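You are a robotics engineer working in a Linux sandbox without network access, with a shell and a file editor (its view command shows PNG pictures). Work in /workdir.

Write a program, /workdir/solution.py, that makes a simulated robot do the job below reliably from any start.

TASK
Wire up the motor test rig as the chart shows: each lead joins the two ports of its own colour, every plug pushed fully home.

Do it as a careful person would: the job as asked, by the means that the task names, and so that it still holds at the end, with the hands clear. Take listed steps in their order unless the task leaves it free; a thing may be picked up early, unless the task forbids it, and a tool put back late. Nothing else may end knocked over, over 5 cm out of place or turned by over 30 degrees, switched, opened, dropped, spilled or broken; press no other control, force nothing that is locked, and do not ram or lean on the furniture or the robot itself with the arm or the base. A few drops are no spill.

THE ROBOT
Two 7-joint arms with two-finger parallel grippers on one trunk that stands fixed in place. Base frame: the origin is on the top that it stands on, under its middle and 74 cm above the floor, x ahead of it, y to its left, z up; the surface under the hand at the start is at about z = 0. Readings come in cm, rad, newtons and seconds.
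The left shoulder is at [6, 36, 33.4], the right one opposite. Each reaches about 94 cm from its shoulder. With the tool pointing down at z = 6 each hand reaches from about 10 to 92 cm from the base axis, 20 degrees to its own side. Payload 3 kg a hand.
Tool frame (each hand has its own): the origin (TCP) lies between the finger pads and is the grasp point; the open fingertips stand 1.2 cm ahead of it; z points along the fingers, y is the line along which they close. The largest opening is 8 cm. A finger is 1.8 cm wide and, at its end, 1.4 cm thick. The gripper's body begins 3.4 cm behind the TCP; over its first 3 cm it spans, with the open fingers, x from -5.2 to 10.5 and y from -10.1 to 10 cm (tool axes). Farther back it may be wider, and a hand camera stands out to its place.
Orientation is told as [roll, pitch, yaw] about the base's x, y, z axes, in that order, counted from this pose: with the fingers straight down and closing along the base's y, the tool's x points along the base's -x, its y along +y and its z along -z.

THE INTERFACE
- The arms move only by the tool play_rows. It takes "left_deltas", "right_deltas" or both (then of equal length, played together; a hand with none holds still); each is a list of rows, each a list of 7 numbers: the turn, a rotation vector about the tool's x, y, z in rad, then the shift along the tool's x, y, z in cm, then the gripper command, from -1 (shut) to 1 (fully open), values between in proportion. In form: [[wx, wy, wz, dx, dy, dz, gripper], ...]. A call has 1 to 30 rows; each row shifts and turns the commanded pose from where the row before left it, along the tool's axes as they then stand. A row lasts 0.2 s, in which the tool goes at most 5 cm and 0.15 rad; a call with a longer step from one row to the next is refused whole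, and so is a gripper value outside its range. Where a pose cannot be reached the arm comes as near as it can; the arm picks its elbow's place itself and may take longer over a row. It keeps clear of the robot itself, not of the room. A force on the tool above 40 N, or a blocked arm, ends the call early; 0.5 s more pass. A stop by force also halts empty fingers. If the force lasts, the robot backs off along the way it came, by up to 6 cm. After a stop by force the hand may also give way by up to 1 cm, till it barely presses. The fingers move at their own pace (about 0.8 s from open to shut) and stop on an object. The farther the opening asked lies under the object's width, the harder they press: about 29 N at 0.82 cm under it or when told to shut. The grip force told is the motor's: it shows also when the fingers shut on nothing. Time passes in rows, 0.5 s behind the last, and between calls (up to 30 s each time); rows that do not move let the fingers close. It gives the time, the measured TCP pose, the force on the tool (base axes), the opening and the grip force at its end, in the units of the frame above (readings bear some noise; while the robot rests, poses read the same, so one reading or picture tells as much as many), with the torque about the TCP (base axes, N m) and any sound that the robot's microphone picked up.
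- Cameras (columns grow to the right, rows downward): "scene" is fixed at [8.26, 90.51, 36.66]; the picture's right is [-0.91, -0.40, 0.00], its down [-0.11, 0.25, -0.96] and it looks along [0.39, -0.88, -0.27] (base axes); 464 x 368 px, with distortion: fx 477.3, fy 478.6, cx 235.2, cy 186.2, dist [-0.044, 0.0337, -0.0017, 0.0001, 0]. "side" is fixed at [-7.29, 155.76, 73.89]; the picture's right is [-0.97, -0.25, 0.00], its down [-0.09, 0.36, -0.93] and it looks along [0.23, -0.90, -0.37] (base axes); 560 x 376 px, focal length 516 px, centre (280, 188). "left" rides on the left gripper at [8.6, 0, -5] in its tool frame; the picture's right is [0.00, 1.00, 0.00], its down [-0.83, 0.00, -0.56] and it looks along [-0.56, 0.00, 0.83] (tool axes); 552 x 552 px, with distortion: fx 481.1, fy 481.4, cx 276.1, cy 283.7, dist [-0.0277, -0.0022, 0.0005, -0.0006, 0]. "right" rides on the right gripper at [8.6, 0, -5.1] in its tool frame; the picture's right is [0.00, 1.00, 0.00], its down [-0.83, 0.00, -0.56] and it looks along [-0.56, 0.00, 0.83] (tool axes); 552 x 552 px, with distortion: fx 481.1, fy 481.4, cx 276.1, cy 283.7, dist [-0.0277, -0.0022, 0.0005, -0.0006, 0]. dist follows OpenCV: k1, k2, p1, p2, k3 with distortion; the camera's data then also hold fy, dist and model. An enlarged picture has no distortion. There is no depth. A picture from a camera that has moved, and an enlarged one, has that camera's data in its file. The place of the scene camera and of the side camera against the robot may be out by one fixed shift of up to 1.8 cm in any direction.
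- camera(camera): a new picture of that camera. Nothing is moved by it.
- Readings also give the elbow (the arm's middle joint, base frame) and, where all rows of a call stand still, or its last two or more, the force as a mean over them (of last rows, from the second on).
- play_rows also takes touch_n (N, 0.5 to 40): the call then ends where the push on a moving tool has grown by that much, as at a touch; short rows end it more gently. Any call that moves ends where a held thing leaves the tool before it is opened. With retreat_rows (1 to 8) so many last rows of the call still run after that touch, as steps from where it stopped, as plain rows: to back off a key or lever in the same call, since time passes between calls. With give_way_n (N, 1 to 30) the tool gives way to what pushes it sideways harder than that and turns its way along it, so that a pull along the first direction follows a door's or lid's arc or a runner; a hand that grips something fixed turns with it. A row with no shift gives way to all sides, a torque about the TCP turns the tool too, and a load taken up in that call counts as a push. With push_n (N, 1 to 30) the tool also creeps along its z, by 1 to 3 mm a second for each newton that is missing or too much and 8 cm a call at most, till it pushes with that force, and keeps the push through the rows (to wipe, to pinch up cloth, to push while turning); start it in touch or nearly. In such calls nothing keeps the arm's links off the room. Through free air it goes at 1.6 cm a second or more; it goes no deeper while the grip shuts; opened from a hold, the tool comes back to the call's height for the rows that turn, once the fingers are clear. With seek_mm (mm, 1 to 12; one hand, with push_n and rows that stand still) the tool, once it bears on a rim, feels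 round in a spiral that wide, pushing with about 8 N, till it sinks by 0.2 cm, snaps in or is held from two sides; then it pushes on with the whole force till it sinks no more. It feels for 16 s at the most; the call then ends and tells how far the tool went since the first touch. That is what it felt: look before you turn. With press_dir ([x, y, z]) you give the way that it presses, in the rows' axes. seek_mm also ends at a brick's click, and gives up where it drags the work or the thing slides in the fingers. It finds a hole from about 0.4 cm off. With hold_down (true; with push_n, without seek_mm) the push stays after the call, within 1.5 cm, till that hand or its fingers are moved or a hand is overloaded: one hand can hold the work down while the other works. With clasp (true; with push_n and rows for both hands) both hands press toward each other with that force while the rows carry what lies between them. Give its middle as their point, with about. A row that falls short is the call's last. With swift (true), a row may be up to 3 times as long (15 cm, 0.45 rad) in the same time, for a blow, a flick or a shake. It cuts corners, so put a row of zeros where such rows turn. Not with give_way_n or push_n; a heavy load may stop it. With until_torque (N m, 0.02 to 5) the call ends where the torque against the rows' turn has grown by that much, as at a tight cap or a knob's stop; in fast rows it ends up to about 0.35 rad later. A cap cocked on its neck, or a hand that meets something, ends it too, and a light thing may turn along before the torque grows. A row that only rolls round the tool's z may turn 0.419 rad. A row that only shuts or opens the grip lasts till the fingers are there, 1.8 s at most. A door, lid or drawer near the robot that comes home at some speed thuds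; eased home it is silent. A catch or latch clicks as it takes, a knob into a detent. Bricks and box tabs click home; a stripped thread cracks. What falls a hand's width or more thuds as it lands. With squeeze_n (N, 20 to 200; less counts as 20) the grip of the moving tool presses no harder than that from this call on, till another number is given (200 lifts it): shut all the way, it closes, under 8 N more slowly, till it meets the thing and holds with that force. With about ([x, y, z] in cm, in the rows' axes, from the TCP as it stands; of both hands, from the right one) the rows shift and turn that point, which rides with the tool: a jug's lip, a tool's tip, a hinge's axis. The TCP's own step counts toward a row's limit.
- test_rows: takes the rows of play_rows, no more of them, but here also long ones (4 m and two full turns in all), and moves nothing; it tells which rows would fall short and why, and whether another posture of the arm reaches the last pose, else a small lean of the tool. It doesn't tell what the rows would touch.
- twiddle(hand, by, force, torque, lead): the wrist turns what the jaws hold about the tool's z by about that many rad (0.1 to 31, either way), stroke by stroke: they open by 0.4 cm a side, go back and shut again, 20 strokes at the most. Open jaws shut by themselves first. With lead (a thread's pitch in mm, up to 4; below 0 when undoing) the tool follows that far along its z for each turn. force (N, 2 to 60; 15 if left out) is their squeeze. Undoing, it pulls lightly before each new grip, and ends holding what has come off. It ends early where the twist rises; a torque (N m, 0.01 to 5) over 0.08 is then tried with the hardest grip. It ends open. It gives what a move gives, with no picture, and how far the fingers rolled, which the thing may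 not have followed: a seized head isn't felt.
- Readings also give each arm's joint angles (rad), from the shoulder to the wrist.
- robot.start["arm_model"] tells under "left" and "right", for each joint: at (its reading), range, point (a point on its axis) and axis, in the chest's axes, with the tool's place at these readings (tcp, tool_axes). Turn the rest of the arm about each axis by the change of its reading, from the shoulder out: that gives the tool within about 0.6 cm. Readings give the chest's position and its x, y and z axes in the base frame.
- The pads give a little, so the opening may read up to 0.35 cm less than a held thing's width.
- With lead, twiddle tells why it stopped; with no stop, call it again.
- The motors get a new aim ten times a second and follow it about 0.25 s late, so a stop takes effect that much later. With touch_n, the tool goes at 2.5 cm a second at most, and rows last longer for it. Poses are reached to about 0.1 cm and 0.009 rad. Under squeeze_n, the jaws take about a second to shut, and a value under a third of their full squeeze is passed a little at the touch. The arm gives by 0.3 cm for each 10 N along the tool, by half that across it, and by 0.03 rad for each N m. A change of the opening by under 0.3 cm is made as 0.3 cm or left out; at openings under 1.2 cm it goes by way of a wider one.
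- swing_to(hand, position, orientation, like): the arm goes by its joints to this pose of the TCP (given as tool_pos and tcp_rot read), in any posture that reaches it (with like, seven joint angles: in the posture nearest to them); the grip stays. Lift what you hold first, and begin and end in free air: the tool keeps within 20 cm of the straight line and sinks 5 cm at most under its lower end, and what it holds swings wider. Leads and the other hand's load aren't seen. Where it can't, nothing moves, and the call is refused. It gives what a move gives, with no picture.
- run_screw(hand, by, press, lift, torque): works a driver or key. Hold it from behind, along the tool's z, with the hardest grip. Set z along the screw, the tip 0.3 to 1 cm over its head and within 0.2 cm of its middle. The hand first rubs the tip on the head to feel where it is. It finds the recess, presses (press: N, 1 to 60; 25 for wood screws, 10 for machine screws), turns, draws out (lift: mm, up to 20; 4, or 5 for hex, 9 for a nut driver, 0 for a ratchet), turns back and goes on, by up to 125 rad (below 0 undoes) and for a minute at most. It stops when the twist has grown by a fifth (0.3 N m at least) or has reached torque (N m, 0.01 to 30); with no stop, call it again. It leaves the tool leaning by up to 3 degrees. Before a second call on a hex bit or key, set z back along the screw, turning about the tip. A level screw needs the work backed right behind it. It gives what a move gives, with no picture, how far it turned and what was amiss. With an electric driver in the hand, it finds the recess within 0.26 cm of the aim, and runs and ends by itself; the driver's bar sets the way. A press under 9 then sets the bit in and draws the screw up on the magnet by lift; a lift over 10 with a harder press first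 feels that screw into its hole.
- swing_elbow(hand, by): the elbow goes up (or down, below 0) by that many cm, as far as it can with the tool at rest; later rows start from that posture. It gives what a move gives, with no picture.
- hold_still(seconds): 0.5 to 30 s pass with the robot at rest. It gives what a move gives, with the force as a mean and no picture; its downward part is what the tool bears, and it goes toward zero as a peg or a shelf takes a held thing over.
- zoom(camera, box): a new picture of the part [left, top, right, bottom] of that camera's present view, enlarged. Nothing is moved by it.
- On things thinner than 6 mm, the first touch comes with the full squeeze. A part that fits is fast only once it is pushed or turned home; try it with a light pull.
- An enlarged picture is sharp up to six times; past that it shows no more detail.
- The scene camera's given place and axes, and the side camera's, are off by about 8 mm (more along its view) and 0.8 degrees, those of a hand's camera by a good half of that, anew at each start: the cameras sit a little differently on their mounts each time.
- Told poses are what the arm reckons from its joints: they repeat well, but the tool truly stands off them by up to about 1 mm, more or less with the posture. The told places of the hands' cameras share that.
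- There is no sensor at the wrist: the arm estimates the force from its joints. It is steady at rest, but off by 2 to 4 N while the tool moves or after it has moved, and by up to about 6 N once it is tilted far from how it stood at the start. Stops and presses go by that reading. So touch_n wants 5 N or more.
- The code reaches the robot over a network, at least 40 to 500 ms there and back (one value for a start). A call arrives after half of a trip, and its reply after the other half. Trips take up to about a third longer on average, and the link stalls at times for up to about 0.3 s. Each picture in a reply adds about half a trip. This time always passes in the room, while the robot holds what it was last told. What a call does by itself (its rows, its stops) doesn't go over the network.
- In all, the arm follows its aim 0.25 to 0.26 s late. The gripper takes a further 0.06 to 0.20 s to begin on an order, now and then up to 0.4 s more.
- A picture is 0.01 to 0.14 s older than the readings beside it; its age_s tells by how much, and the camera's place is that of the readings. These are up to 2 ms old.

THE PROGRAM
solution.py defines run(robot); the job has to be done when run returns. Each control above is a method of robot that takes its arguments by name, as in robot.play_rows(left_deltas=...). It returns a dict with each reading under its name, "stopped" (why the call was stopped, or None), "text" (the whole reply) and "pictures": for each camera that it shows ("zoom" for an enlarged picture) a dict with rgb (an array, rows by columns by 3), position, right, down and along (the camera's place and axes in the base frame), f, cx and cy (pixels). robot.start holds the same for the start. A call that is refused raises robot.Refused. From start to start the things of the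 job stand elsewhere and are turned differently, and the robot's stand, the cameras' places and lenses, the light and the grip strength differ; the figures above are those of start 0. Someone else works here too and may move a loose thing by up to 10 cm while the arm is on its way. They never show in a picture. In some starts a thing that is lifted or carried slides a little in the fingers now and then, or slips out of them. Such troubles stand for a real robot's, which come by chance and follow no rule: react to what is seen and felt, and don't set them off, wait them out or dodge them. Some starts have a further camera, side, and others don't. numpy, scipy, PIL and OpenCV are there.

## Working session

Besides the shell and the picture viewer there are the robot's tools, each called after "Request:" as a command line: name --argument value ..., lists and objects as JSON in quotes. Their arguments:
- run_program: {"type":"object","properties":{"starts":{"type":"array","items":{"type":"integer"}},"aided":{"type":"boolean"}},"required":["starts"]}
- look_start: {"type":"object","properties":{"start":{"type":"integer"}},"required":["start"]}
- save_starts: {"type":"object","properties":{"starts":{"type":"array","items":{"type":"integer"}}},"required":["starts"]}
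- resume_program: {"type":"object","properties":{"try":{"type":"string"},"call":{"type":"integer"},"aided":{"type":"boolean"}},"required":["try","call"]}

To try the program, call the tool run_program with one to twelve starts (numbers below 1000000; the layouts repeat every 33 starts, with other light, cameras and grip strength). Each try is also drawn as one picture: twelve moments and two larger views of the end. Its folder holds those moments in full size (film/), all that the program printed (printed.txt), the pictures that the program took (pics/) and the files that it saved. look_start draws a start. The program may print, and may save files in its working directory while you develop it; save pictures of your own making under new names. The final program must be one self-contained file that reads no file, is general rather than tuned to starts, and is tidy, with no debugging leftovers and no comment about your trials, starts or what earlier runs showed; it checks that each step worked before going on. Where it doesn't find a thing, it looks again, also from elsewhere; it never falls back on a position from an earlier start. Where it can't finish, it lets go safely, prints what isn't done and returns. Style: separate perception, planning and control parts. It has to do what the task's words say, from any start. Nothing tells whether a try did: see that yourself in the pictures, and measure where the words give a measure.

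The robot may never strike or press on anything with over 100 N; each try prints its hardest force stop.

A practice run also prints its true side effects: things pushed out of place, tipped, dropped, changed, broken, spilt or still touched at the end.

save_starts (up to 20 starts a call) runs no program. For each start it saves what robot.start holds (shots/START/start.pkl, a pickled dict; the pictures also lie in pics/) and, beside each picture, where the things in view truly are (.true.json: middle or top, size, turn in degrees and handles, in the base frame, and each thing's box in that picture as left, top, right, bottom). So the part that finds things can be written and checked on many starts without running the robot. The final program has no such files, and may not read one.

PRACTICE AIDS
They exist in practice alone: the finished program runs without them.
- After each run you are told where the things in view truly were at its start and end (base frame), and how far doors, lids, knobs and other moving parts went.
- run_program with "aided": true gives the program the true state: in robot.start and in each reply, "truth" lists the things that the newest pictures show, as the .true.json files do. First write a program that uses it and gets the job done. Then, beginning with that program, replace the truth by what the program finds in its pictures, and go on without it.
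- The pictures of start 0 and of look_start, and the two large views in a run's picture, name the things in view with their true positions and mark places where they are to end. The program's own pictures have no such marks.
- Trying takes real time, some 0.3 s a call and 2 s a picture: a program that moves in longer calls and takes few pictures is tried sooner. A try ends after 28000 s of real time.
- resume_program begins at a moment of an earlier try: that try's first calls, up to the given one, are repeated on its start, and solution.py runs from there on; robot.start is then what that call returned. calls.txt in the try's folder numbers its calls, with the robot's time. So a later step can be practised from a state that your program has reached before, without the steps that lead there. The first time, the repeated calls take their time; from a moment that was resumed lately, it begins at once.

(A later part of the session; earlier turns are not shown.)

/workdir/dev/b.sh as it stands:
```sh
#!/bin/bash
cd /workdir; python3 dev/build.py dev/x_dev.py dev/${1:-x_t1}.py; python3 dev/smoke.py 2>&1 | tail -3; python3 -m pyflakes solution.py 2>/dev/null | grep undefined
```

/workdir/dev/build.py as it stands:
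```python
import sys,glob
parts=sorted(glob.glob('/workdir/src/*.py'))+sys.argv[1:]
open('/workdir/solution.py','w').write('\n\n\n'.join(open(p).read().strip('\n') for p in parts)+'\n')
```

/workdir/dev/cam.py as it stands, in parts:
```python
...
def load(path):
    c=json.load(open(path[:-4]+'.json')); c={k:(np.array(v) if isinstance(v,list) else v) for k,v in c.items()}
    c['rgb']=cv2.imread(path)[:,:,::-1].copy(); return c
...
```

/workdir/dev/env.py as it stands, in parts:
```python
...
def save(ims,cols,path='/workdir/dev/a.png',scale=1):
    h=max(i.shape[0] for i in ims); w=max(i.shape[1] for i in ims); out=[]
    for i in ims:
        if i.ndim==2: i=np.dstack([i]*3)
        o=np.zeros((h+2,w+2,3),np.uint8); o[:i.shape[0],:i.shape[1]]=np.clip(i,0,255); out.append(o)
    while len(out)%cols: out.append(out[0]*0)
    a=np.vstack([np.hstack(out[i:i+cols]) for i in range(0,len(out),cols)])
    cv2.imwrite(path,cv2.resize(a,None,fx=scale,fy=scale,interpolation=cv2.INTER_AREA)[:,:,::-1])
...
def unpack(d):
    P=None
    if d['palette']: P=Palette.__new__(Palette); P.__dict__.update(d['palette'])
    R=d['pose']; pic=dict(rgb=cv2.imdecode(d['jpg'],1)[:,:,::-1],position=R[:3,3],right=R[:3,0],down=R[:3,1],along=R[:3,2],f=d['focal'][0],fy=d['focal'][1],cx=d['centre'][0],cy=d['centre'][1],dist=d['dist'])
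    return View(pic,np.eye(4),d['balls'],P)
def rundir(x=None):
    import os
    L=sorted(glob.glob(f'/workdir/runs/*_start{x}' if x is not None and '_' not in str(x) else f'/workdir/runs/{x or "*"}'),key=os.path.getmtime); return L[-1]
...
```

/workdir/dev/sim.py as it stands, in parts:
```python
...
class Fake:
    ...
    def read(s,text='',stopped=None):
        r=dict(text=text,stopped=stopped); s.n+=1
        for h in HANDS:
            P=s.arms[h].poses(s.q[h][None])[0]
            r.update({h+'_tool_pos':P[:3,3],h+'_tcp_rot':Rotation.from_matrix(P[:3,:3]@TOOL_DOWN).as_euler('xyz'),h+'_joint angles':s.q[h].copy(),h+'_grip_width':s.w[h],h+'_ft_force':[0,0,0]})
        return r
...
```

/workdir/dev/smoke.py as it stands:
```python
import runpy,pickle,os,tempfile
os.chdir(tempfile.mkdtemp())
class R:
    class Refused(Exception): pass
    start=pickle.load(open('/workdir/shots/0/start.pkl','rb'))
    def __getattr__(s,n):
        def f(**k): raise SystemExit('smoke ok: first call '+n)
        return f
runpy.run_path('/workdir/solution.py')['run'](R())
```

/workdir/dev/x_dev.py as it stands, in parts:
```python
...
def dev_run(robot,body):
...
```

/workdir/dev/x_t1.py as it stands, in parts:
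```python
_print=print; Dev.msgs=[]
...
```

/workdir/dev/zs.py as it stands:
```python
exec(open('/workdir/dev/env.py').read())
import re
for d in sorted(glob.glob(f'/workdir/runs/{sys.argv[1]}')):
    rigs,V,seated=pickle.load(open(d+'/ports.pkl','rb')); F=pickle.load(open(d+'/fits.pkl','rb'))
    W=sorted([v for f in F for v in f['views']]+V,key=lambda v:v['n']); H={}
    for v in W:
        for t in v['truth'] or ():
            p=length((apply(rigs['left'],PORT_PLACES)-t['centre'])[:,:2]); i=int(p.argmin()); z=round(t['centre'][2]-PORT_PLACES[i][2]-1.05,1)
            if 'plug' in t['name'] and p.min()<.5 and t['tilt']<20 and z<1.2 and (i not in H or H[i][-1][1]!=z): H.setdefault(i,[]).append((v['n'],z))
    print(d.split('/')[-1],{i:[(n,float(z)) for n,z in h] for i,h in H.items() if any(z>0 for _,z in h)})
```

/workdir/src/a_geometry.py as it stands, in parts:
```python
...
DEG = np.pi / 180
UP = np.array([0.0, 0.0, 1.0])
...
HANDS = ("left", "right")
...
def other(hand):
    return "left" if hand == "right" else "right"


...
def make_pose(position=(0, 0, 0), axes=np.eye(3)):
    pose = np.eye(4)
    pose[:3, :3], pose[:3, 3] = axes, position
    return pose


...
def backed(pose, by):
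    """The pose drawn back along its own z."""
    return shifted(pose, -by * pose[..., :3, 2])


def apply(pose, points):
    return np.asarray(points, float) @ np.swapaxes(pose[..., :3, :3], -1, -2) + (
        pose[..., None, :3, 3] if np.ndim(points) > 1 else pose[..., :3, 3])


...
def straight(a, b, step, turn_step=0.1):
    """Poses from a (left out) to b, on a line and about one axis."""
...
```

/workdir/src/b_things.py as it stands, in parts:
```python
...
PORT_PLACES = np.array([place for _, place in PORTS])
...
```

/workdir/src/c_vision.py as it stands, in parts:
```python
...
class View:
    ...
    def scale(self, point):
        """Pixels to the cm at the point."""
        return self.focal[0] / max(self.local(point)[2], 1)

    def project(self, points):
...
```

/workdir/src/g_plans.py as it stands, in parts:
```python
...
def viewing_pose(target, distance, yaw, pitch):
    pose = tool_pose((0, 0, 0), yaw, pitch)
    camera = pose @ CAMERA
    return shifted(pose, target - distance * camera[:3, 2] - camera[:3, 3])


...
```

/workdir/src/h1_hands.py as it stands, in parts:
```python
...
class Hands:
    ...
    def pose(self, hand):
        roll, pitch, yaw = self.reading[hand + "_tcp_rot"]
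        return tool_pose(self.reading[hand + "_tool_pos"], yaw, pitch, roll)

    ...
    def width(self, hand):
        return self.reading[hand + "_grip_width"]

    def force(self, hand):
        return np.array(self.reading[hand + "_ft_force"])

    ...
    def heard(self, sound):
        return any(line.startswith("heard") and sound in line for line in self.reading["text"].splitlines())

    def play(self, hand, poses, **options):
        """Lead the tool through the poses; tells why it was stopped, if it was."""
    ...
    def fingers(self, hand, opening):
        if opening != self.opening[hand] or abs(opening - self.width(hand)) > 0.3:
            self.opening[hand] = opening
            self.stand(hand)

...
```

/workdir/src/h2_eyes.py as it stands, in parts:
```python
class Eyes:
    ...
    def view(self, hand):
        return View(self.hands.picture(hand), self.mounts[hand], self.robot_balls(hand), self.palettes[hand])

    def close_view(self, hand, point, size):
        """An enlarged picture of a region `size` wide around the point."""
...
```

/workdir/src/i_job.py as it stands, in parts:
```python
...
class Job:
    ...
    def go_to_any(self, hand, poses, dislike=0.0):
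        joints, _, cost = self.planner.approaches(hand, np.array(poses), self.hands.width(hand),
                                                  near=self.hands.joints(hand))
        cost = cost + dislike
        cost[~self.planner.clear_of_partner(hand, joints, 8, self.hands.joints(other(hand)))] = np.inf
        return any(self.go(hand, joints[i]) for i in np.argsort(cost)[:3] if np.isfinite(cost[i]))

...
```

Request:
run_program --starts '[1,3,4,6,7,12,14,15]' --aided true

```text
start 1: the program ran to its end; ended at 1488 s after 972 calls; force stops 2, the hardest at 40 N; side effects: none; picture: runs/061_start1/film.png
truly, at the start (base frame, cm): red lead middle [42.9, 31.4, 0.3]; red plug middle [40.0, 24.0, 0.6], turned 177.0 degrees; red plug middle [44.4, 23.6, 0.6], turned 177.0 degrees; black lead middle [33.9, 35.1, 0.3]; black plug middle [31.3, 27.6, 0.6], turned 178.0 degrees; black plug middle [35.7, 27.4, 0.6], turned 179.0 degrees; blue lead middle [46.0, -26.4, 0.3]; blue plug middle [40.6, -20.5, 0.6], turned -151.0 degrees; blue plug middle [44.6, -18.6, 0.6], turned -152.0 degrees; yellow lead middle [34.2, -24.7, 0.3]; yellow plug middle [31.9, -17.0, 0.6], turned -178.0 degrees; yellow plug middle [36.3, -17.0, 0.6], turned -178.0 degrees; orange lead middle [13.0, -16.0, 0.3]; orange plug middle [14.7, -8.3, 0.6], turned 153.0 degrees; orange plug middle [18.6, -10.4, 0.6], turned 153.0 degrees; white lead middle [10.3, 18.0, 0.3]
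truly, at the end (base frame, cm): red lead middle [34.2, 12.9, 8.7]; red plug middle [29.2, 13.1, 4.2], turned 38.0 degrees; red plug middle [36.2, 6.9, 3.7], turned 149.0 degrees; black lead middle [33.2, 9.5, 4.8]; black plug middle [39.8, 6.9, 3.7], turned -146.0 degrees; black plug middle [29.2, 15.5, 4.0], turned -5.0 degrees; blue lead middle [43.8, -2.0, 9.1]; blue plug middle [40.5, -5.6, 3.7], turned -47.0 degrees; blue plug middle [40.5, 0.3, 3.7], turned 138.0 degrees; yellow lead middle [40.5, -3.6, 9.0]; yellow plug middle [37.7, 0.3, 3.7], turned -119.0 degrees; yellow plug middle [37.7, -5.6, 3.7], turned 103.0 degrees; orange lead middle [37.2, -3.6, 6.6]; orange plug middle [34.9, 0.3, 3.7], turned 115.0 degrees; orange plug middle [34.9, -5.6, 3.7], turned 95.0 degrees; white lead middle [31.1, 5.4, 5.4]
12 cpu 77 #302 orange: left hand did not get there (stopped in row 6 (left  / #801 red: plug sits badly in fingers [(4, 0.17)]

start 3: the program ran to its end; ended at 3246 s after 1871 calls; force stops 10, the hardest at 45 N; side effects: none; picture: runs/061_start3/film.png
truly, at the start (base frame, cm): red lead middle [41.1, 31.3, 0.3]; red plug middle [39.1, 23.6, 0.6], turned -176.0 degrees; red plug middle [43.5, 23.8, 0.6], turned -176.0 degrees; black lead middle [33.2, 30.3, 0.3]; black plug middle [31.4, 22.5, 0.6], turned -175.0 degrees; black plug middle [35.8, 22.8, 0.6], turned -174.0 degrees; blue lead middle [41.5, -28.4, 0.3]; blue plug middle [39.9, -20.6, 0.6], turned 178.0 degrees; blue plug middle [44.3, -20.9, 0.6], turned 177.0 degrees; yellow lead middle [33.5, -26.2, 0.3]; yellow plug middle [31.2, -18.6, 0.6], turned -177.0 degrees; yellow plug middle [35.6, -18.5, 0.6], turned -177.0 degrees; orange lead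 middle [20.8, -21.4, 0.3]; orange plug middle [21.1, -13.4, 0.6], turned 163.0 degrees; orange plug middle [25.3, -14.8, 0.6], turned 163.0 degrees; white lead middle [25.7, 34.6, 0.3]
truly, at the end (base frame, cm): red lead middle [35.1, 11.4, 8.8]; red plug middle [29.2, 13.1, 4.0], turned -103.0 degrees; red plug middle [36.2, 6.9, 3.7], turned 74.0 degrees; black lead middle [36.4, 13.0, 6.1]; black plug middle [39.4, 7.0, 3.6], turned 177.0 degrees; black plug middle [29.2, 15.5, 4.0], turned 151.0 degrees; blue lead middle [34.0, -9.4, 4.8]; blue plug middle [40.5, -5.6, 3.7], turned 31.0 degrees; blue plug middle [35.0, -12.6, 0.6], turned -86.0 degrees; yellow lead middle [39.9, -2.8, 4.6]; yellow plug middle [37.7, -5.6, 3.7], turned -53.0 degrees; yellow plug middle [37.7, 0.3, 3.7], turned 101.0 degrees; orange lead middle [31.8, -4.8, 6.5]; orange plug middle [34.9, 0.3, 3.7], turned 118.0 degrees; orange plug middle [34.9, -5.6, 3.7], turned 61.0 degrees; white lead middle [27.4, 8.6, 4.5]
10 cpu 144 #418 orange: a plug is out of its port again / #449 blue: left hand did not get there (stopped in row 2 (right h / #484 blue: a plug is out of its port again / #560 blue: plug did not snap in / #595 blue: grasp missed / #616 white: a plug is out of its port again / #616 white: a plug is out of its port again / #644 blue: NG / #730 yellow: NG / #902 black: a plug is out of its port again / #928 black: NG / #1136 white: left hand did not get there (out of reach) / #1444 white: plug did not snap in / #1482 white: something is in fingers' way / #1513 white: something is in fingers' way / #1625 blue: NG / #1759 blue: plug did not snap in / #1810 blue: grasp missed / #1844 blue: grasp missed [(9, -0.14), (0, -0.45), (6, -0.18), (6, -0.19), (7, 0.19), (9, 0.58),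 (5, -0.45)]

start 4: the program ran to its end; ended at 2700 s after 1551 calls; force stops 1, the hardest at 40 N; side effects: none; picture: runs/061_start4/film.png
truly, at the start (base frame, cm): red lead middle [39.4, 29.4, 0.3]; red plug middle [40.5, 21.6, 0.6], turned -153.0 degrees; red plug middle [44.6, 23.4, 0.6], turned -153.0 degrees; black lead middle [31.4, 32.9, 0.3]; black plug middle [29.5, 25.1, 0.6], turned -176.0 degrees; black plug middle [33.9, 25.3, 0.6], turned -175.0 degrees; blue lead middle [55.3, -20.6, 0.3]; blue plug middle [50.1, -14.4, 0.6], turned -154.0 degrees; blue plug middle [54.1, -12.6, 0.6], turned -154.0 degrees; yellow lead middle [39.1, -27.3, 0.3]; yellow plug middle [33.7, -21.5, 0.6], turned -152.0 degrees; yellow plug middle [37.6, -19.5, 0.6], turned -152.0 degrees; orange lead middle [22.4, -19.0, 0.3]; orange plug middle [18.3, -12.2, 0.6], turned -163.0 degrees; orange plug middle [22.6, -11.1, 0.6], turned -163.0 degrees; white lead middle [18.7, 20.8, 0.3]
truly, at the end (base frame, cm): red lead middle [32.3, 8.3, 5.1]; red plug middle [29.2, 13.1, 4.1], turned 138.0 degrees; red plug middle [36.2, 6.9, 3.7], turned -135.0 degrees; black lead middle [33.1, 10.2, 4.8]; black plug middle [39.8, 6.9, 3.7], turned -179.0 degrees; black plug middle [29.2, 15.5, 4.0], turned -15.0 degrees; blue lead middle [43.3, -5.3, 8.0]; blue plug middle [40.5, -5.6, 3.8], turned 90.0 degrees; blue plug middle [39.4, -3.2, 1.3], turned -114.0 degrees; yellow lead middle [38.0, -3.6, 6.5]; yellow plug middle [37.7, 0.3, 3.7], turned 138.0 degrees; yellow plug middle [37.7, -5.6, 3.7], turned 130.0 degrees; orange lead middle [37.7, -3.0, 5.6]; orange plug middle [34.9, -5.6, 3.7], turned -44.0 degrees; orange plug middle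 [34.9, 0.3, 3.7], turned 45.0 degrees; white lead middle [30.9, 1.2, 4.9]
12 cpu 112 #213 white: plug did not snap in / #593 blue: right hand did not get there (out of reach) / #626 blue: something is in fingers' way / #660 blue: right hand did not get there (stopped in row 18 (right / #704 blue: grasp missed / #716 left hand did not get there (out of reach) / #955 black: a plug is out of its port again / #994 black: NG / #1178 red: plug did not snap in / #1241 red: NG / #1321 red: plug did not snap in [(1, 0.14), (7, 0.18)]

start 6: the program ran to its end; ended at 2828 s after 1709 calls; force stops 5, the hardest at 46 N; side effects: none; picture: runs/061_start6/film.png
truly, at the start (base frame, cm): red lead middle [39.9, 30.4, 0.3]; red plug middle [34.0, 25.1, 0.6], turned 150.0 degrees; red plug middle [37.8, 22.8, 0.6], turned 150.0 degrees; black lead middle [21.2, 28.3, 0.3]; black plug middle [21.3, 20.3, 0.6], turned -162.0 degrees; black plug middle [25.5, 21.5, 0.6], turned -161.0 degrees; blue lead middle [31.5, -24.9, 0.3]; blue plug middle [28.8, -17.3, 0.6], turned -174.0 degrees; blue plug middle [33.2, -17.1, 0.6], turned -175.0 degrees; yellow lead middle [23.3, -22.3, 0.3]; yellow plug middle [19.9, -15.1, 0.6], turned -169.0 degrees; yellow plug middle [24.3, -14.4, 0.6], turned -169.0 degrees; orange lead middle [6.9, -20.8, 0.3]; orange plug middle [2.9, -13.9, 0.6], turned -164.0 degrees; orange plug middle [7.2, -12.8, 0.6], turned -164.0 degrees; white lead middle [4.4, 17.3, 0.3]
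truly, at the end (base frame, cm): red lead middle [24.1, 10.8, 7.1]; red plug middle [26.2, 6.9, 3.7], turned 147.0 degrees; red plug middle [19.2, 13.1, 4.0], turned 58.0 degrees; black lead middle [24.4, 10.0, 4.5]; black plug middle [29.8, 6.9, 3.7], turned 31.0 degrees; black plug middle [19.2, 15.5, 4.0], turned -33.0 degrees; blue lead middle [29.3, -1.1, 4.3]; blue plug middle [30.5, -5.6, 3.7], turned -62.0 degrees; blue plug middle [30.5, 0.3, 4.0], turned 92.0 degrees; yellow lead middle [27.8, -24.5, 1.5]; yellow plug middle [27.7, -20.3, 0.9], turned -100.0 degrees; yellow plug middle [24.7, -22.6, 0.6], turned 154.0 degrees; orange lead middle [24.1, -2.9, 5.1]; orange plug middle [24.9, -5.6, 3.9], turned -149.0 degrees; orange plug middle [24.9, 0.3, 3.7], turned 43.0 degrees; white lead middle [4.4, 17.3, 0.3]
8 cpu 176 #57 white: grasp missed / #78 white: NG / #95 white: NG / #112 white: NG / #146 orange: NG / #247 orange: NG / #323 orange: plug sits badly in fingers / #484 blue: NG / #519 blue: left hand did not get there (out of reach) / #554 blue: grasp missed / #654 yellow: grasp missed / #696 yellow: grasp missed / #737 yellow: NG / #771 yellow: NG / #911 red: left arm was stopped (stopped (left hand): held thing l / #941 red: something is in fingers' way / #971 red: something is in fingers' way / #1001 red: something is in fingers' way / #1029 white: NG / #1046 white: NG / #1063 white: NG / #1085 white: there is no way to lead / #1254 yellow: plug did not snap in / #1282 yellow: something is in finge [(2, 0.15), (5, 0.41), (1, 0.2)]

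start 7: the program ran to its end; ended at 1543 s after 890 calls; force stops 0; side effects: none; picture: runs/061_start7/film.png
truly, at the start (base frame, cm): red lead middle [50.6, 29.6, 0.3]; red plug middle [47.3, 22.4, 0.6], turned 174.0 degrees; red plug middle [51.7, 21.8, 0.6], turned 174.0 degrees; black lead middle [37.5, 31.8, 0.3]; black plug middle [34.3, 24.5, 0.6], turned 173.0 degrees; black plug middle [38.6, 23.9, 0.6], turned 174.0 degrees; blue lead middle [45.0, -23.1, 0.3]; blue plug middle [40.0, -16.8, 0.6], turned -155.0 degrees; blue plug middle [44.1, -15.1, 0.6], turned -156.0 degrees; yellow lead middle [33.3, -23.1, 0.3]; yellow plug middle [30.1, -15.8, 0.6], turned -170.0 degrees; yellow plug middle [34.4, -15.2, 0.6], turned -170.0 degrees; orange lead middle [18.4, -15.7, 0.3]; orange plug middle [19.2, -7.8, 0.6], turned 160.0 degrees; orange plug middle [23.3, -9.4, 0.6], turned 160.0 degrees; white lead middle [19.6, 20.2, 0.3]
truly, at the end (base frame, cm): red lead middle [31.5, 8.1, 6.2]; red plug middle [29.2, 13.1, 4.0], turned -95.0 degrees; red plug middle [36.2, 6.9, 3.7], turned -132.0 degrees; black lead middle [33.6, 9.1, 4.8]; black plug middle [39.8, 6.9, 3.7], turned -146.0 degrees; black plug middle [29.2, 15.5, 4.0], turned -5.0 degrees; blue lead middle [43.4, -0.9, 8.9]; blue plug middle [40.5, -5.6, 3.7], turned -58.0 degrees; blue plug middle [40.5, 0.3, 3.7], turned 180.0 degrees; yellow lead middle [40.7, -1.2, 8.4]; yellow plug middle [37.7, -5.6, 3.7], turned -15.0 degrees; yellow plug middle [37.7, 0.3, 3.7], turned 179.0 degrees; orange lead middle [37.2, -2.9, 5.3]; orange plug middle [34.9, -5.6, 3.7], turned -45.0 degrees; orange plug middle [34.9, 0.3, 3.7], turned 24.0 degrees; white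 lead middle [30.5, 1.4, 7.5]
12 cpu 66 #208 white: NG / #500 blue: NG [(9, -0.47), (0, -0.5), (3, 0.15), (11, -0.28), (10, -0.17)]

start 12: the program ran to its end; ended at 1261 s after 751 calls; force stops 0; side effects: none; picture: runs/061_start12/film.png
truly, at the start (base frame, cm): red lead middle [41.2, 33.6, 0.3]; red plug middle [40.0, 25.7, 0.6], turned -171.0 degrees; red plug middle [44.3, 26.3, 0.6], turned -171.0 degrees; black lead middle [35.8, 28.8, 0.3]; black plug middle [31.4, 22.1, 0.6], turned 165.0 degrees; black plug middle [35.6, 20.8, 0.6], turned 165.0 degrees; blue lead middle [40.9, -24.8, 0.3]; yellow lead middle [32.5, -26.0, 0.3]; yellow plug middle [31.3, -18.1, 0.6], turned 175.0 degrees; yellow plug middle [35.6, -18.6, 0.6], turned 175.0 degrees; orange lead middle [19.7, -16.9, 0.3]; orange plug middle [19.5, -9.0, 0.6], turned 167.0 degrees; orange plug middle [23.7, -10.1, 0.6], turned 167.0 degrees; white lead middle [14.8, 18.1, 0.3]; white plug middle [15.3, 10.4, 0.6], turned -176.0 degrees; wiring chart middle [58.5, 2.8, 13.3], turned -94.0 degrees
truly, at the end (base frame, cm): red lead middle [34.0, 10.4, 5.7]; red plug middle [29.2, 13.1, 4.0], turned -161.0 degrees; red plug middle [36.2, 6.9, 3.7], turned 92.0 degrees; black lead middle [33.8, 9.3, 5.2]; black plug middle [39.8, 6.9, 3.7], turned -119.0 degrees; black plug middle [29.2, 15.5, 4.0], turned -13.0 degrees; blue lead middle [43.3, -2.8, 9.0]; blue plug middle [40.5, -5.6, 3.7], turned -56.0 degrees; blue plug middle [40.5, 0.3, 3.7], turned -90.0 degrees; yellow lead middle [40.4, -3.4, 9.4]; yellow plug middle [37.7, 0.3, 3.7], turned 180.0 degrees; yellow plug middle [37.7, -5.6, 3.7], turned 90.0 degrees; orange lead middle [37.6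, -2.3, 5.3]; orange plug middle [34.9, -5.6, 3.7], turned -30.0 degrees; orange plug middle [34.9, 0.3, 3.7], turned 89.0 degrees; white lead middle [30.3, 1.5, 5.9]
12 cpu 58  [(9, -0.16), (1, -0.19), (4, -0.13)]

start 14: the program ran to its end; ended at 1278 s after 832 calls; force stops 6, the hardest at 40 N; side effects: none; picture: runs/061_start14/film.png
truly, at the start (base frame, cm): red lead middle [38.4, 34.8, 0.4]; red plug middle [40.5, 27.0, 0.6], turned -47.0 degrees; red plug middle [44.5, 29.8, 0.6], turned 45.0 degrees; black lead middle [36.9, 35.4, 0.5]; black plug middle [32.2, 28.8, 0.6], turned 153.0 degrees; black plug middle [36.1, 27.5, 0.6], turned 137.0 degrees; blue lead middle [41.6, -24.0, 0.3]; blue plug middle [38.9, -16.5, 0.6], turned -174.0 degrees; blue plug middle [43.3, -16.2, 0.6], turned -175.0 degrees; yellow lead middle [33.5, -27.0, 0.3]; yellow plug middle [30.0, -19.8, 0.6], turned -168.0 degrees; yellow plug middle [34.4, -19.0, 0.6], turned -168.0 degrees; orange lead middle [15.7, -18.0, 0.3]; orange plug middle [17.3, -10.2, 0.6], turned 154.0 degrees; orange plug middle [21.3, -12.3, 0.6], turned 154.0 degrees; white lead middle [15.2, 21.6, 0.3]
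truly, at the end (base frame, cm): red lead middle [31.7, 8.8, 5.4]; red plug middle [29.2, 13.1, 4.0], turned -179.0 degrees; red plug middle [36.2, 6.9, 3.9], turned 142.0 degrees; black lead middle [33.3, 9.7, 4.1]; black plug middle [39.8, 6.9, 3.7], turned 170.0 degrees; black plug middle [29.2, 15.5, 4.0], turned -2.0 degrees; blue lead middle [43.3, -2.0, 9.6]; blue plug middle [40.5, -5.6, 3.7], turned -59.0 degrees; blue plug middle [40.5, 0.3, 3.7], turned 180.0 degrees; yellow lead middle [36.7, -1.7, 6.5]; yellow plug middle [37.7, -5.6, 3.7], turned 0.0 degrees; yellow plug middle [37.7, 0.3, 3.7], turned 87.0 degrees; orange lead middle [37.8, -4.1, 5.1]; orange plug middle [34.9, 0.3, 3.7], turned 133.0 degrees; orange plug middle [34.9, -5.6, 3.7], turned 121.0 degrees; white lead middle [31.8, 5.8, 6.7]
12 cpu 66  [(2, -0.2), (5, -0.34), (3, -0.21), (11, 0.17), (7, 0.21)]

start 15: the program ran to its end; ended at 2307 s after 1509 calls; force stops 2, the hardest at 63 N; side effects: none; picture: runs/061_start15/film.png
truly, at the start (base frame, cm): red lead middle [43.8, 28.8, 0.3]; red plug middle [41.6, 21.1, 0.6], turned -177.0 degrees; red plug middle [46.0, 21.1, 0.6], turned -177.0 degrees; black lead middle [20.4, 23.0, 0.3]; black plug middle [20.0, 15.1, 0.6], turned -165.0 degrees; black plug middle [24.2, 16.1, 0.6], turned -166.0 degrees; blue lead middle [45.7, -24.6, 0.3]; blue plug middle [42.5, -17.3, 0.6], turned -170.0 degrees; blue plug middle [46.9, -16.7, 0.6], turned -171.0 degrees; yellow lead middle [38.4, -26.4, 0.3]; yellow plug middle [32.9, -20.7, 0.6], turned -150.0 degrees; yellow plug middle [36.8, -18.6, 0.6], turned -150.0 degrees; orange lead middle [23.3, -23.7, 0.3]; orange plug middle [19.4, -16.8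, 0.6], turned -165.0 degrees; orange plug middle [23.7, -15.7, 0.6], turned -165.0 degrees; white lead middle [20.1, 31.4, 0.3]
truly, at the end (base frame, cm): red lead middle [26.5, 9.5, 3.9]; red plug middle [26.8, 9.7, 1.1], turned 83.0 degrees; red plug middle [29.2, 13.1, 4.0], turned -46.0 degrees; black lead middle [38.3, 13.8, 4.3]; black plug middle [30.6, 18.8, 0.8], turned 42.0 degrees; black plug middle [39.8, 6.9, 3.7], turned -151.0 degrees; blue lead middle [43.4, -1.2, 8.8]; blue plug middle [40.5, -5.6, 3.7], turned -21.0 degrees; blue plug middle [40.5, 0.3, 3.7], turned -138.0 degrees; yellow lead middle [36.1, -2.6, 6.0]; yellow plug middle [37.7, -5.6, 3.7], turned 12.0 degrees; yellow plug middle [37.7, 0.3, 3.7], turned -135.0 degrees; orange lead middle [35.9, -3.7, 6.5]; orange plug middle [34.9, 0.3, 3.7], turned 152.0 degrees; orange plug middle [34.9, -5.6, 3.7], turned 59.0 degrees; white lead middle [30.1, 6.1, 5.9]
10 cpu 124 #137 white: plug sits badly in fingers / #208 white: NG / #231 white: plug is not where it was seen / #659 yellow: plug did not snap in / #717 yellow: NG / #908 red: NG / #939 red: no loose plug was found / #992 red: right arm was stopped (stopped (right hand): held thing / #1009 black: a plug is out of its port again / #1038 red: NG / #1096 black: NG / #1129 black: right hand did not get there (stopped in row 6 (right / #1163 black: grasp missed / #1214 black: NG / #1294 red: something is in fingers' way / #1351 red: NG / #1387 red: right hand did not get there (out of reach) / #1414 red: a plug is out of its port again / #1485 red: grasp missed [(9, 0.13), (11, 0.14), (6, 0.17)]
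```

```bash
cd /workdir; cat dev/w.py dev/t.py | cut -c1-200; python3 dev/zs.py '061*'; for s in 1 7 12 14; do grep HEIGHT runs/061_start$s/log.txt | awk '{printf "%s:%s ",$2,$3}'; echo; done
```

```text
#!/usr/bin/env python3
# w.py RUN pattern [n] [which] : log lines from the last (or which-th) line matching the pattern
import sys,re
L=open(f'/workdir/runs/{sys.argv[1]}/log.txt').read().splitlines(); I=[i for i,l in enumerate(L) if re.search(sys.argv[2],l)]
i=I[int(sys.argv[4]) if len(sys.argv)>4 else -1]; n=int(sys.argv[3]) if len(sys.argv)>3 else 14
for l in L[i:]:
    if re.search(r'#\d+ (zoom|camera)',l) or (l.startswith('>') and l!=L[i] and not re.search('recover|check_ports|wire ',l)): continue
    l=re.sub(r' cpu \d+','',l).replace('it sank and bears again, or is held from two sides','sank').replace("'push_n': ",'P').replace(", 'seek_mm': ",'s').replace("'touch_n': ",'T')
    l=re.sub(r' moved.*roll -?\d+','',l); print(re.sub(r'\s+',' ',l).replace('[ ','[')[:150]); n-=1
    if not n: break
#!/usr/bin/env python3
# t.py RUN call [before] [after] : log lines around a call
import sys,re
run,call=sys.argv[1],int(sys.argv[2]); b=int(sys.argv[3]) if len(sys.argv)>3 else 15; a=int(sys.argv[4]) if len(sys.argv)>4 else 2
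on=False
for l in open(f'/workdir/runs/{run}/log.txt'):
    m=re.match(r'\s+#(\d+) ',l)
    if m:
        n=int(m.group(1)); on=call-b<=n<=call+a
    if on:
        l=re.sub(r' cpu \d+','',l.rstrip()); l=l.replace("{'push_n': 30, 'seek_mm': 4}",'PRESS').replace('it sank and bears again, or is held from two sides','sank').replace('(the readings are from af
        l=re.sub(r"\{'camera': '(\w)\w+'.*",r'\1',l); l=re.sub(r'\s+',' ',l).replace('[ ','[')
        print(l[:170])
061_start1 {10: [(918, 0.2)]}
061_start12 {}
061_start14 {7: [(827, 0.2)]}
061_start15 {}
061_start3 {}
061_start4 {10: [(1116, -0.0), (1344, 0.1)]}
061_start6 {2: [(217, 0.0), (1360, 0.2)], 3: [(633, 0.3)]}
061_start7 {}
9:0.07 8:0.09 2:0.02 5:-0.08 0:0.02 3:0.02 1:0.05 4:0.17 11:-0.05 6:-0.03 10:0.0 7:-0.03 
9:-0.47 9:0.11 8:0.03 2:-0.04 5:-0.03 0:-0.5 3:0.15 1:0.08 4:0.07 11:-0.28 6:0.02 10:-0.17 7:0.07 
9:-0.16 8:0.11 2:0.1 5:0.07 0:0.1 3:0.08 1:-0.19 4:-0.13 11:0.1 6:0.12 10:0.04 7:0.03 
9:0.03 8:0.06 2:-0.2 5:-0.34 0:0.12 3:-0.21 1:-0.12 4:0.05 11:0.17 6:0.04 10:0.09 7:0.21 
```

```bash
cd /workdir && python3 dev/w.py 061_start14 'push_pin_home' 22; echo; python3 dev/w.py 061_start7 'push_on_shoulder' 14 0; echo; python3 dev/w.py 061_start1 'push_on_shoulder right red 10|push_on_shoulder left red 10' 14 0
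```

```text
> push_pin_home left red>7 .
 #797 t1219 play l [36.29 7.11 8.72] [0 -3 45] w 1.15 F [-2. -0. 1.] 
 fit 72 hold red tip [0.32 -0. 3.36] tilt [6. -0.] abs 0 fit 0.66
 disc [0. 0. 0.]
 #800 t1221 play l [36.19 6.94 6.46] [0 -6 45] w 1.15 F [-1. 2. 3.] 
 #801 t1228 play l [36.11 6.94 5.89] [-1 -6 45] w 1.06 F [-0. 0. 3.] {P24s4} sank 
 #802 t1229 play l [36.11 6.95 5.89] [-1 -6 45] w 1.06 F [-0. -1. 1.] 
 #803 t1231 play l [36.18 6.92 8.65] [0 -6 45] w 1.06 F [-2. 1. 0.] 
 fit 73 hold red tip [0.32 -0.02 3.59] tilt [0. -0.] abs 0 fit 0.88
 disc [0. 0. 0.]
 #806 t1236 play l [36.57 7.23 6.55] [0 0 45] w 1.06 F [-2. -1. -0.] 
 #807 t1240 play l [36.54 7.21 5.34] [0 0 45] w 1.06 F [-4. 2. 3.] {P24s4} sank 
 #808 t1243 play l [36.66 7.43 4.91] [0 0 45] w 1.04 F [-2. 12. 24.] {P25} heard: snap
 #809 t1244 play l [36.66 7.43 4.94] [0 0 46] w 1.06 F [4. 3. 3.] 
 #810 t1246 play l [36.5 7.61 4.96] [0 0 46] w 1.63 F [-7. 6. 4.] 
 #811 t1248 play l [36.5 7.44 6.97] [0 0 45] w 1.75 F [-1. 1. 2.] 
 #812 t1248 play l [36.27 6.98 6.93] [0 0 45] w 1.75 F [-1. 1. 1.] 
 #813 t1249 play l [36.29 6.91 7.04] [0 0 45] w 0.84 F [-2. 3. 3.] 
 #814 t1250 play l [36.29 6.88 6.96] [0 0 45] w 0.84 F [-2. 3. 10.] {P12} 
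 #815 t1251 play l [36.32 6.81 6.78] [0 0 45] w 0.79 F [-4. 2. 16.] {P20} 
 HEIGHT 7 0.21 w 0.79 3.04
 #816 t1253 play l [36.25 6.86 7. ] [0 0 45] w 0.68 F [-3. 2. 8.] the held thing left the tool 

> push_on_shoulder left white 9
 #146 t243 play l [27.42 3.36 6.59] [0 0 -114] w 1.7 F [1. -0. 1.] 
 #147 t244 play l [27.41 3.37 6.59] [0 0 -114] w 0.63 F [1. -0. 1.] 
 #148 t246 play l [27.51 3.32 6.3 ] [0 0 -114] w 0.7 F [0. -0. 9.] {P12} 
 #149 t248 play l [27.48 3.4 5.59] [0 0 -114] w 1.04 F [0. 1. 1.] {P20} 
 HEIGHT 9 -0.47 w 1.04 3.03
 #150 t249 play l [27.47 3.41 5.6 ] [0 0 -114] w 1.0 F [1. -1. -3.] 
 #151 t251 play l [27.46 3.42 5.7 ] [0 0 -114] w 1.7 F [1. 0. 1.] 
 #152 t253 play l [27.45 3.45 7.87] [0 0 -114] w 1.7 F [2. 1. -0.] 
 #153 t255 play l [27.5 3.34 16.77] [0 0 -114] w 1.7 F [-0. -0. 0.] 
 #154 t256 play l [27.51 3.34 16.74] [0 0 -114] w 5.99 F [-0. -0. 0.] 
 #155 t259 swin l [36.95 37.06 44.03] [0 0 -90] w 5.99 F [-1. 0. 1.] 
 #156 t260 play r [37. -36.97 43.98] [0 0 90] w 7.99 F [-1. 0. -1.] 
 #157 t263 swin r [38.54 -22.22 35.1 ] [15 8 47] w 7.99 F [0. -1. 1.] 

> push_on_shoulder right red 10
 #899 t1372 play r [29.18 13.08 7.39] [0 0 118] w 1.75 F [1. 2. -2.] 
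 #900 t1373 play r [29.18 13.09 7.39] [0 0 118] w 0.75 F [2. 2. -1.] 
 #901 t1375 play r [29.16 13.21 6.89] [0 0 118] w 0.79 F [0. -0. 12.] {P12} 
 HEIGHT 10 0.0 w 3.02 0.79
 #902 t1376 play r [29.17 13.16 6.94] [0 0 118] w 0.77 F [0. 3. 5.] 
 #903 t1377 play r [29.17 13.15 6.96] [0 0 118] w 1.66 F [0. 2. 1.] 
 #904 t1378 play r [29.04 13.04 8.44] [0 0 118] w 1.63 F [-2. 2. -11.] 
 #905 t1380 play r [29.28 13.13 18.41] [0 0 118] w 1.67 F [0. 1. -0.] 
 #906 t1383 play r [29.18 13.23 9.2 ] [0 0 118] w 1.68 F [1. 2. 2.] 
 #907 t1384 play r [29.17 13.22 9.18] [0 0 118] w 3.48 F [0. 1. 1.] 
 #908 t1386 play r [29.14 13.13 17.95] [0 0 118] w 3.48 F [1. 1. -2.] 
 #909 t1389 play r [29.21 13.16 9.15] [0 1 118] w 3.48 F [2. 1. 1.] 
 #910 t1390 play r [29.21 13.16 9.16] [0 1 118] w 1.3 F [2. 2. 2.] 
```

```bash
cd /workdir && cat dev/q.py | cut -c1-250; cat > dev/pz.py <<'E'
exec(open('/workdir/dev/env.py').read())
ims=[]
for a in sys.argv[1:]:
    r,i=a.split(':'); i=int(i)
    rigs,V,seated=pickle.load(open(rundir(r)+'/ports.pkl','rb'))
    for v in V[-3:]:
        v=unpack(v); p=apply(rigs['left'],PORT_PLACES[i]); u=v.project(p+UP); h=v.scale(p)*4
        M=np.array([[150/h,0,150-u[0]*150/h],[0,150/h,150-u[1]*150/h]]); ims.append(cv2.warpAffine(v.image,M,(300,300),flags=cv2.INTER_CUBIC))
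save(ims,3)
E
python3 dev/pz.py 061_start14:7 061_start6:3 061_start6:2
```

```text
exec(open('/workdir/dev/env.py').read())
ims=[]; A=[a for a in sys.argv[1:] if a[0]!='-']
for a in A:
    x,_,ns=a.partition(':'); d=rundir(x); PM=picmap(d)
    for n in ns.split(','):
        lo,_,hi=n.partition('-')
        for k in range(int(lo),int(hi or lo)+1):
            for p in [PM[k]] if k in PM else []:
                im=cv2.imread(p)[:,:,::-1].copy(); im=cv2.resize(im,None,fx=552/max(im.shape),fy=552/max(im.shape),interpolation=cv2.INTER_AREA); im=np.clip(im*1.15,0,255).astype(np.uint8); cv2.putText(im,f'{x[-8:]} #{k}',(5,25),0,.8,(255,255,255),2)
big='-b' in sys.argv
save(ims,min(3 if big else 4,len(ims)),scale=.85 if big else .62)
```

View /workdir/dev/a.png

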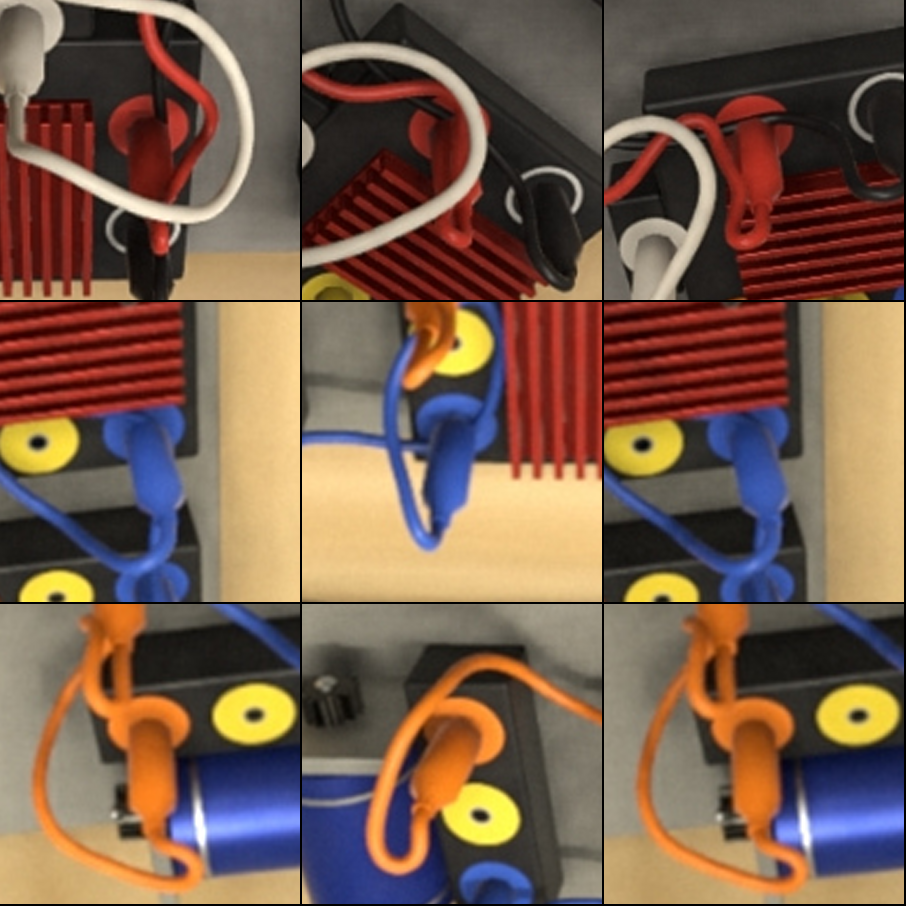

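```bash
cd /workdir && grep -n "pop" runs/061_start*/log.txt | sed 's/runs.061_//; s/log.txt:[0-9]*://' | tr -s ' ' | cut -c1-150; python3 dev/t.py 061_start3 410 22 0
```

```text
start15/ #177 t253 play r [27.34 3.3 6.95] [ 0 0 134] w 1.12 F [-1. 1. -1.] heard: pop
start15/ #963 t1460 play r [29.43 15.3 17.67] [ 0 0 75] w 1.79 F [ 5. -4. -8.] heard: pop
start15/ #1074 t1634 play r [39.9 6.92 7.57] [ 0 0 45] w 1.06 F [-1. 0. -1.] heard: pop
start15/ #1325 t2025 play r [29.19 13.23 7.84] [ 0 0 15] w 1.06 F [ 1. -0. -2.] heard: pop
start15/ #1392 t2125 play r [29.48 3.37 21.73] [ 47 -17 38] w 2.94 F [ 4. 2. -2.] heard: pop
start3/ #407 t682 play r [40.62 -5.57 17.28] [ 0 0 90] w 1.71 F [ 0. -1. 2.] heard: pop
start3/ #455 t762 play l [29.76 1.36 14.12] [-17 -27 -55] w 1.85 F [1. 1. 0.] the force on the tool passed its limit at 45 N (the readings are from af
start3/ #606 t1053 swin r [ 44.04 -23.5 13.67] [-44 10 56] w 6.05 F [-3. -1. 1.] heard: pop, pop
start3/ #889 t1541 play l [39.85 7.14 17.64] [ 0 0 60] w 1.71 F [1. 2. 1.] heard: pop
start3/ #985 t1708 play l [39.96 7.15 17.49] [ 0 0 60] w 1.66 F [ 1. 2. -0.] heard: pop
start4/ #939 t1542 play l [39.59 7.14 17.32] [ 0 0 46] w 1.79 F [-5. 4. -7.] heard: pop
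start4/ #970 t1598 play r [29.23 15.64 7.78] [ 0 0 15] w 1.04 F [-1. 1. -2.] heard: pop
start4/ #1217 t2081 play r [29.28 13.25 7.64] [ 0 0 119] w 1.04 F [ 2. 2. -5.] heard: pop
start4/ #1545 t2689 play r [40.51 -5.69 17.41] [ 0 0 45] w 1.73 F [-0. 4. -8.] heard: pop
start6/ #1315 t2161 play l [27.72 -5.83 8. ] [ 0 0 -135] w 1.04 F [ 2. 1. -2.] heard: pop
start6/ #1602 t2654 swin l [40.87 29.28 36.73] [ 0 -2 -97] w 6.0 F [ 4. -1. -2.] heard: pop
start7/ #169 t283 play r [27.38 3.35 7.01] [ 0 0 165] w 1.04 F [-1. -1. -1.] heard: pop
 #388 zoom r
 fit 31 hold blue tip [0.04 0.05 4.09] tilt [2. -0.] abs 0 moved [-0.07 0.06 -0.24] [0.04 -0. ] roll 0 fit 0.73
> plug_in right blue>0
> lay_down right blue>0 .
 #389 t650 swin r [28.35 -12.77 25.7 ] [33 23 40] w 1.01 F [1. -2. 1.]
 #390 t652 swin r [19.87 -9.45 23.34] [20 1 90] w 1.01 F [1. -1. 0.]
 #391 t657 play r [40.59 -5.9 10.24] [0 -2 90] w 1.01 F [-2. -0. 1.]
 curl 158
> push_pin_home right blue>0 .
 #392 t658 play r [40.58 -5.79 9.31] [0 -2 90] w 1.01 F [-0. 1. 2.]
> measure_hold right
 #393 zoom r
 fit 32 hold blue tip [0.23 0.01 4.22] tilt [5. 0.] abs 0 moved [0.05 0.01 0.14] [0.05 0. ] roll 0 fit 0.86
 #394 zoom r
 disc [-0.07 0.12 0. ]
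 #395 t661 play r [40.53 -5.73 7.33] [0 -5 90] w 1.01 F [1. -2. 2.]
 #396 t665 play r [40.52 -5.65 5.5 ] [0 -6 90] w 1.01 F [-2. -2. 4.] {'push_n': 24, 'seek_mm': 4} sank heard: snap
 #397 t666 play r [40.51 -5.66 5.5 ] [0 -6 90] w 1.01 F [-0. -1. 3.]
 #398 t668 play r [40.51 -5.68 5.6 ] [0 -6 90] w 1.71 F [-0. -2. 2.]
 #399 t670 play r [40.5 -5.95 7.55] [0 -6 90] w 1.71 F [-0. -2. 1.]
> push_on_shoulder right blue 0
 #400 t671 play r [40.56 -5.58 7.06] [0 0 90] w 1.71 F [-1. -3. 2.]
 #401 t672 play r [40.59 -5.59 7.09] [0 0 90] w 0.65 F [-2. -2. 2.]
 #402 t673 play r [40.62 -5.57 6.86] [0 0 90] w 0.68 F [-2. -2. 8.] {'push_n': 12}
 #403 t675 play r [40.54 -5.63 6.11] [0 0 90] w 1.12 F [-1. -1. 3.] {'push_n': 20}
 HEIGHT 0 -0.45 w 3.01 1.12
 #404 t676 play r [40.52 -5.64 6.11] [0 0 90] w 1.01 F [-0. -0. -1.]
 #405 t678 play r [40.58 -5.62 6.23] [0 0 90] w 1.71 F [-0. 0. 2.]
 #406 t680 play r [40.54 -5.66 8.43] [0 0 90] w 1.71 F [-0. -1. 1.]
 #407 t682 play r [40.62 -5.57 17.28] [0 0 90] w 1.71 F [0. -1. 2.] heard: pop
 #408 t683 play r [40.64 -5.58 17.23] [0 0 90] w 6.01 F [-0. -1. 2.]
 #409 t686 swin r [36.95 -37.02 44.03] [0 0 90] w 6.01 F [-0. -1. 2.]
> check_ports
 #410 t687 play l [37. 37. 44.01] [0 0 -90] w 7.99 F [2. 0. 1.]
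```

```bash
cd /workdir && cat > dev/x_e10.py <<'E'
def run(robot):
    def body(J):
        H=J.hands; h=min(HANDS,key=lambda h:H.pose(h)[2,3]); o=other(h); T=H.pose(h)
        for k in HANDS: H.opening[k]=round(H.width(k),1)
        J.room.rig=make_pose((37.72,0.28,0)); H.fingers(o,8); p=T[:3,3]*(1,1,0)+9*UP
        side=J.arms[o].side
        ok=J.go_to_any(o,[viewing_pose(p,d,-side*y*DEG,pt*DEG) for d in (30,38) for y in (20,45,70,90) for pt in (-35,-20)])
        for i in range(6):
            J.eyes.close_view(o,p,17); J.eyes.view(h)
            H.play(h,straight(H.pose(h),backed(H.pose(h),1.8),.6))
            _print(round(H.pose(h)[2,3],1),H.force(h).round(),'pop'*H.heard('pop'),end='; ')
    dev_run(robot,body)
E
dev/b.sh x_e10; python3 dev/t.py 061_start3 889 3 0;python3 dev/t.py 061_start4 939 3 0
```

```text
smoke ok: first call swing_to
 #886 t1536 play l [39.9 7.1 6.45] [0 0 60] w 0.9 F [2. 0. 3.]
 #887 t1537 play l [39.9 7.11 6.44] [0 0 60] w 1.69 F [2. 0. 1.]
 #888 t1538 play l [39.94 7.09 8.46] [0 0 60] w 1.69 F [1. 0. -2.]
 #889 t1541 play l [39.85 7.14 17.64] [0 0 60] w 1.71 F [1. 2. 1.] heard: pop
 #936 t1537 play l [39.81 6.9 6.59] [0 0 45] w 0.84 F [-0. -0. 2.]
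 #937 t1538 play l [39.79 6.91 6.47] [0 0 45] w 1.73 F [0. -1. -1.]
 #938 t1539 play l [39.76 6.93 8.39] [0 0 45] w 1.73 F [-0. -1. -3.]
 #939 t1542 play l [39.59 7.14 17.32] [0 0 46] w 1.79 F [-5. 4. -7.] heard: pop
```

Request:
resume_program --try "061_start3" --call 405

```text
start 3: the program crashed; ended at 679 s after 0 calls; force stops 0; side effects: orange lead is still touched; picture: runs/062_start3/film.png
truly, at the start (base frame, cm): red lead middle [41.1, 31.3, 0.3]; red plug middle [39.1, 23.6, 0.6], turned -176.0 degrees; red plug middle [43.5, 23.8, 0.6], turned -176.0 degrees; black lead middle [33.2, 30.3, 0.3]; black plug middle [31.4, 22.5, 0.6], turned -175.0 degrees; black plug middle [35.8, 22.8, 0.6], turned -174.0 degrees; blue lead middle [41.5, -28.4, 0.3]; blue plug middle [39.9, -20.6, 0.6], turned 178.0 degrees; blue plug middle [44.3, -20.9, 0.6], turned 177.0 degrees; yellow lead middle [33.5, -26.2, 0.3]; yellow plug middle [31.2, -18.6, 0.6], turned -177.0 degrees; yellow plug middle [35.6, -18.5, 0.6], turned -177.0 degrees; orange lead middle [20.8, -21.4, 0.3]; orange plug middle [21.1, -13.4, 0.6], turned 163.0 degrees; orange plug middle [25.3, -14.8, 0.6], turned 163.0 degrees; white lead middle [25.7, 34.6, 0.3]
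truly, at the end (base frame, cm): red lead middle [41.1, 31.3, 0.3]; red plug middle [39.1, 23.6, 0.6], turned -176.0 degrees; red plug middle [43.5, 23.8, 0.6], turned -176.0 degrees; black lead middle [33.2, 30.3, 0.3]; black plug middle [31.4, 22.5, 0.6], turned -175.0 degrees; black plug middle [35.8, 22.8, 0.6], turned -174.0 degrees; blue lead middle [35.1, -1.9, 7.0]; blue plug middle [40.5, -5.6, 3.7], turned -90.0 degrees; blue plug middle [25.9, -5.1, 1.6], turned -116.0 degrees; yellow lead middle [33.5, -26.2, 0.3]; yellow plug middle [31.2, -18.6, 0.6], turned -177.0 degrees; yellow plug middle [35.6, -18.5, 0.6], turned -177.0 degrees; orange lead middle [37.4, -3.8, 7.5]; orange plug middle [34.9, 0.3, 3.7], turned 136.0 degrees; orange plug middle [34.9, -5.6, 3.7], turned 63.0 degrees; white lead middle [29.5, -0.3, 5.9]
EXC 'left'
Traceback (most recent call last):
  File "solution.py", line 2454, in run
    dev_run(robot,body)
    ~~~~~~~^^^^^^^^^^^^
  File "solution.py", line 2428, in dev_run
    pickle.dump((Dev.job.rigs,[pack(v) for v in getattr(Dev.job,'port_views',[])],dict(Dev.job.room.seated)),open('ports.pkl','wb'))
                 ^^^^^^^^^^^^
AttributeError: 'NoneType' object has no attribute 'rigs'
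```

Request:
resume_program --try "061_start3" --call 887

```text
start 3: the program crashed; ended at 1586 s after 0 calls; force stops 6, the hardest at 51 N; side effects: black lead is still touched; picture: runs/063_start3/film.png
truly, at the start (base frame, cm): red lead middle [41.1, 31.3, 0.3]; red plug middle [39.1, 23.6, 0.6], turned -176.0 degrees; red plug middle [43.5, 23.8, 0.6], turned -176.0 degrees; black lead middle [33.2, 30.3, 0.3]; black plug middle [31.4, 22.5, 0.6], turned -175.0 degrees; black plug middle [35.8, 22.8, 0.6], turned -174.0 degrees; blue lead middle [41.5, -28.4, 0.3]; blue plug middle [39.9, -20.6, 0.6], turned 178.0 degrees; blue plug middle [44.3, -20.9, 0.6], turned 177.0 degrees; yellow lead middle [33.5, -26.2, 0.3]; yellow plug middle [31.2, -18.6, 0.6], turned -177.0 degrees; yellow plug middle [35.6, -18.5, 0.6], turned -177.0 degrees; orange lead middle [20.8, -21.4, 0.3]; orange plug middle [21.1, -13.4, 0.6], turned 163.0 degrees; orange plug middle [25.3, -14.8, 0.6], turned 163.0 degrees; white lead middle [25.7, 34.6, 0.3]
truly, at the end (base frame, cm): red lead middle [41.1, 31.3, 0.3]; red plug middle [39.1, 23.6, 0.6], turned -176.0 degrees; red plug middle [43.5, 23.8, 0.6], turned -176.0 degrees; black lead middle [33.7, 10.9, 8.0]; black plug middle [39.8, 7.0, 3.7], turned -28.0 degrees; black plug middle [29.2, 15.5, 4.0], turned 148.0 degrees; blue lead middle [32.8, -10.7, 1.7]; blue plug middle [36.3, -1.8, 1.1], turned 105.0 degrees; blue plug middle [34.6, -14.1, 0.7], turned -143.0 degrees; yellow lead middle [32.9, -1.9, 3.7]; yellow plug middle [37.7, -5.6, 3.7], turned -45.0 degrees; yellow plug middle [23.6, -6.4, 0.7], turned -69.0 degrees; orange lead middle [37.7, -7.8, 5.1]; orange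 plug middle [36.6, -3.3, 1.6], turned 133.0 degrees; orange plug middle [34.9, -5.6, 3.7], turned 67.0 degrees; white lead middle [41.2, -21.2, 1.7]
EXC 'left'
Traceback (most recent call last):
  File "solution.py", line 2454, in run
    dev_run(robot,body)
    ~~~~~~~^^^^^^^^^^^^
  File "solution.py", line 2428, in dev_run
    pickle.dump((Dev.job.rigs,[pack(v) for v in getattr(Dev.job,'port_views',[])],dict(Dev.job.room.seated)),open('ports.pkl','wb'))
                 ^^^^^^^^^^^^
AttributeError: 'NoneType' object has no attribute 'rigs'
```

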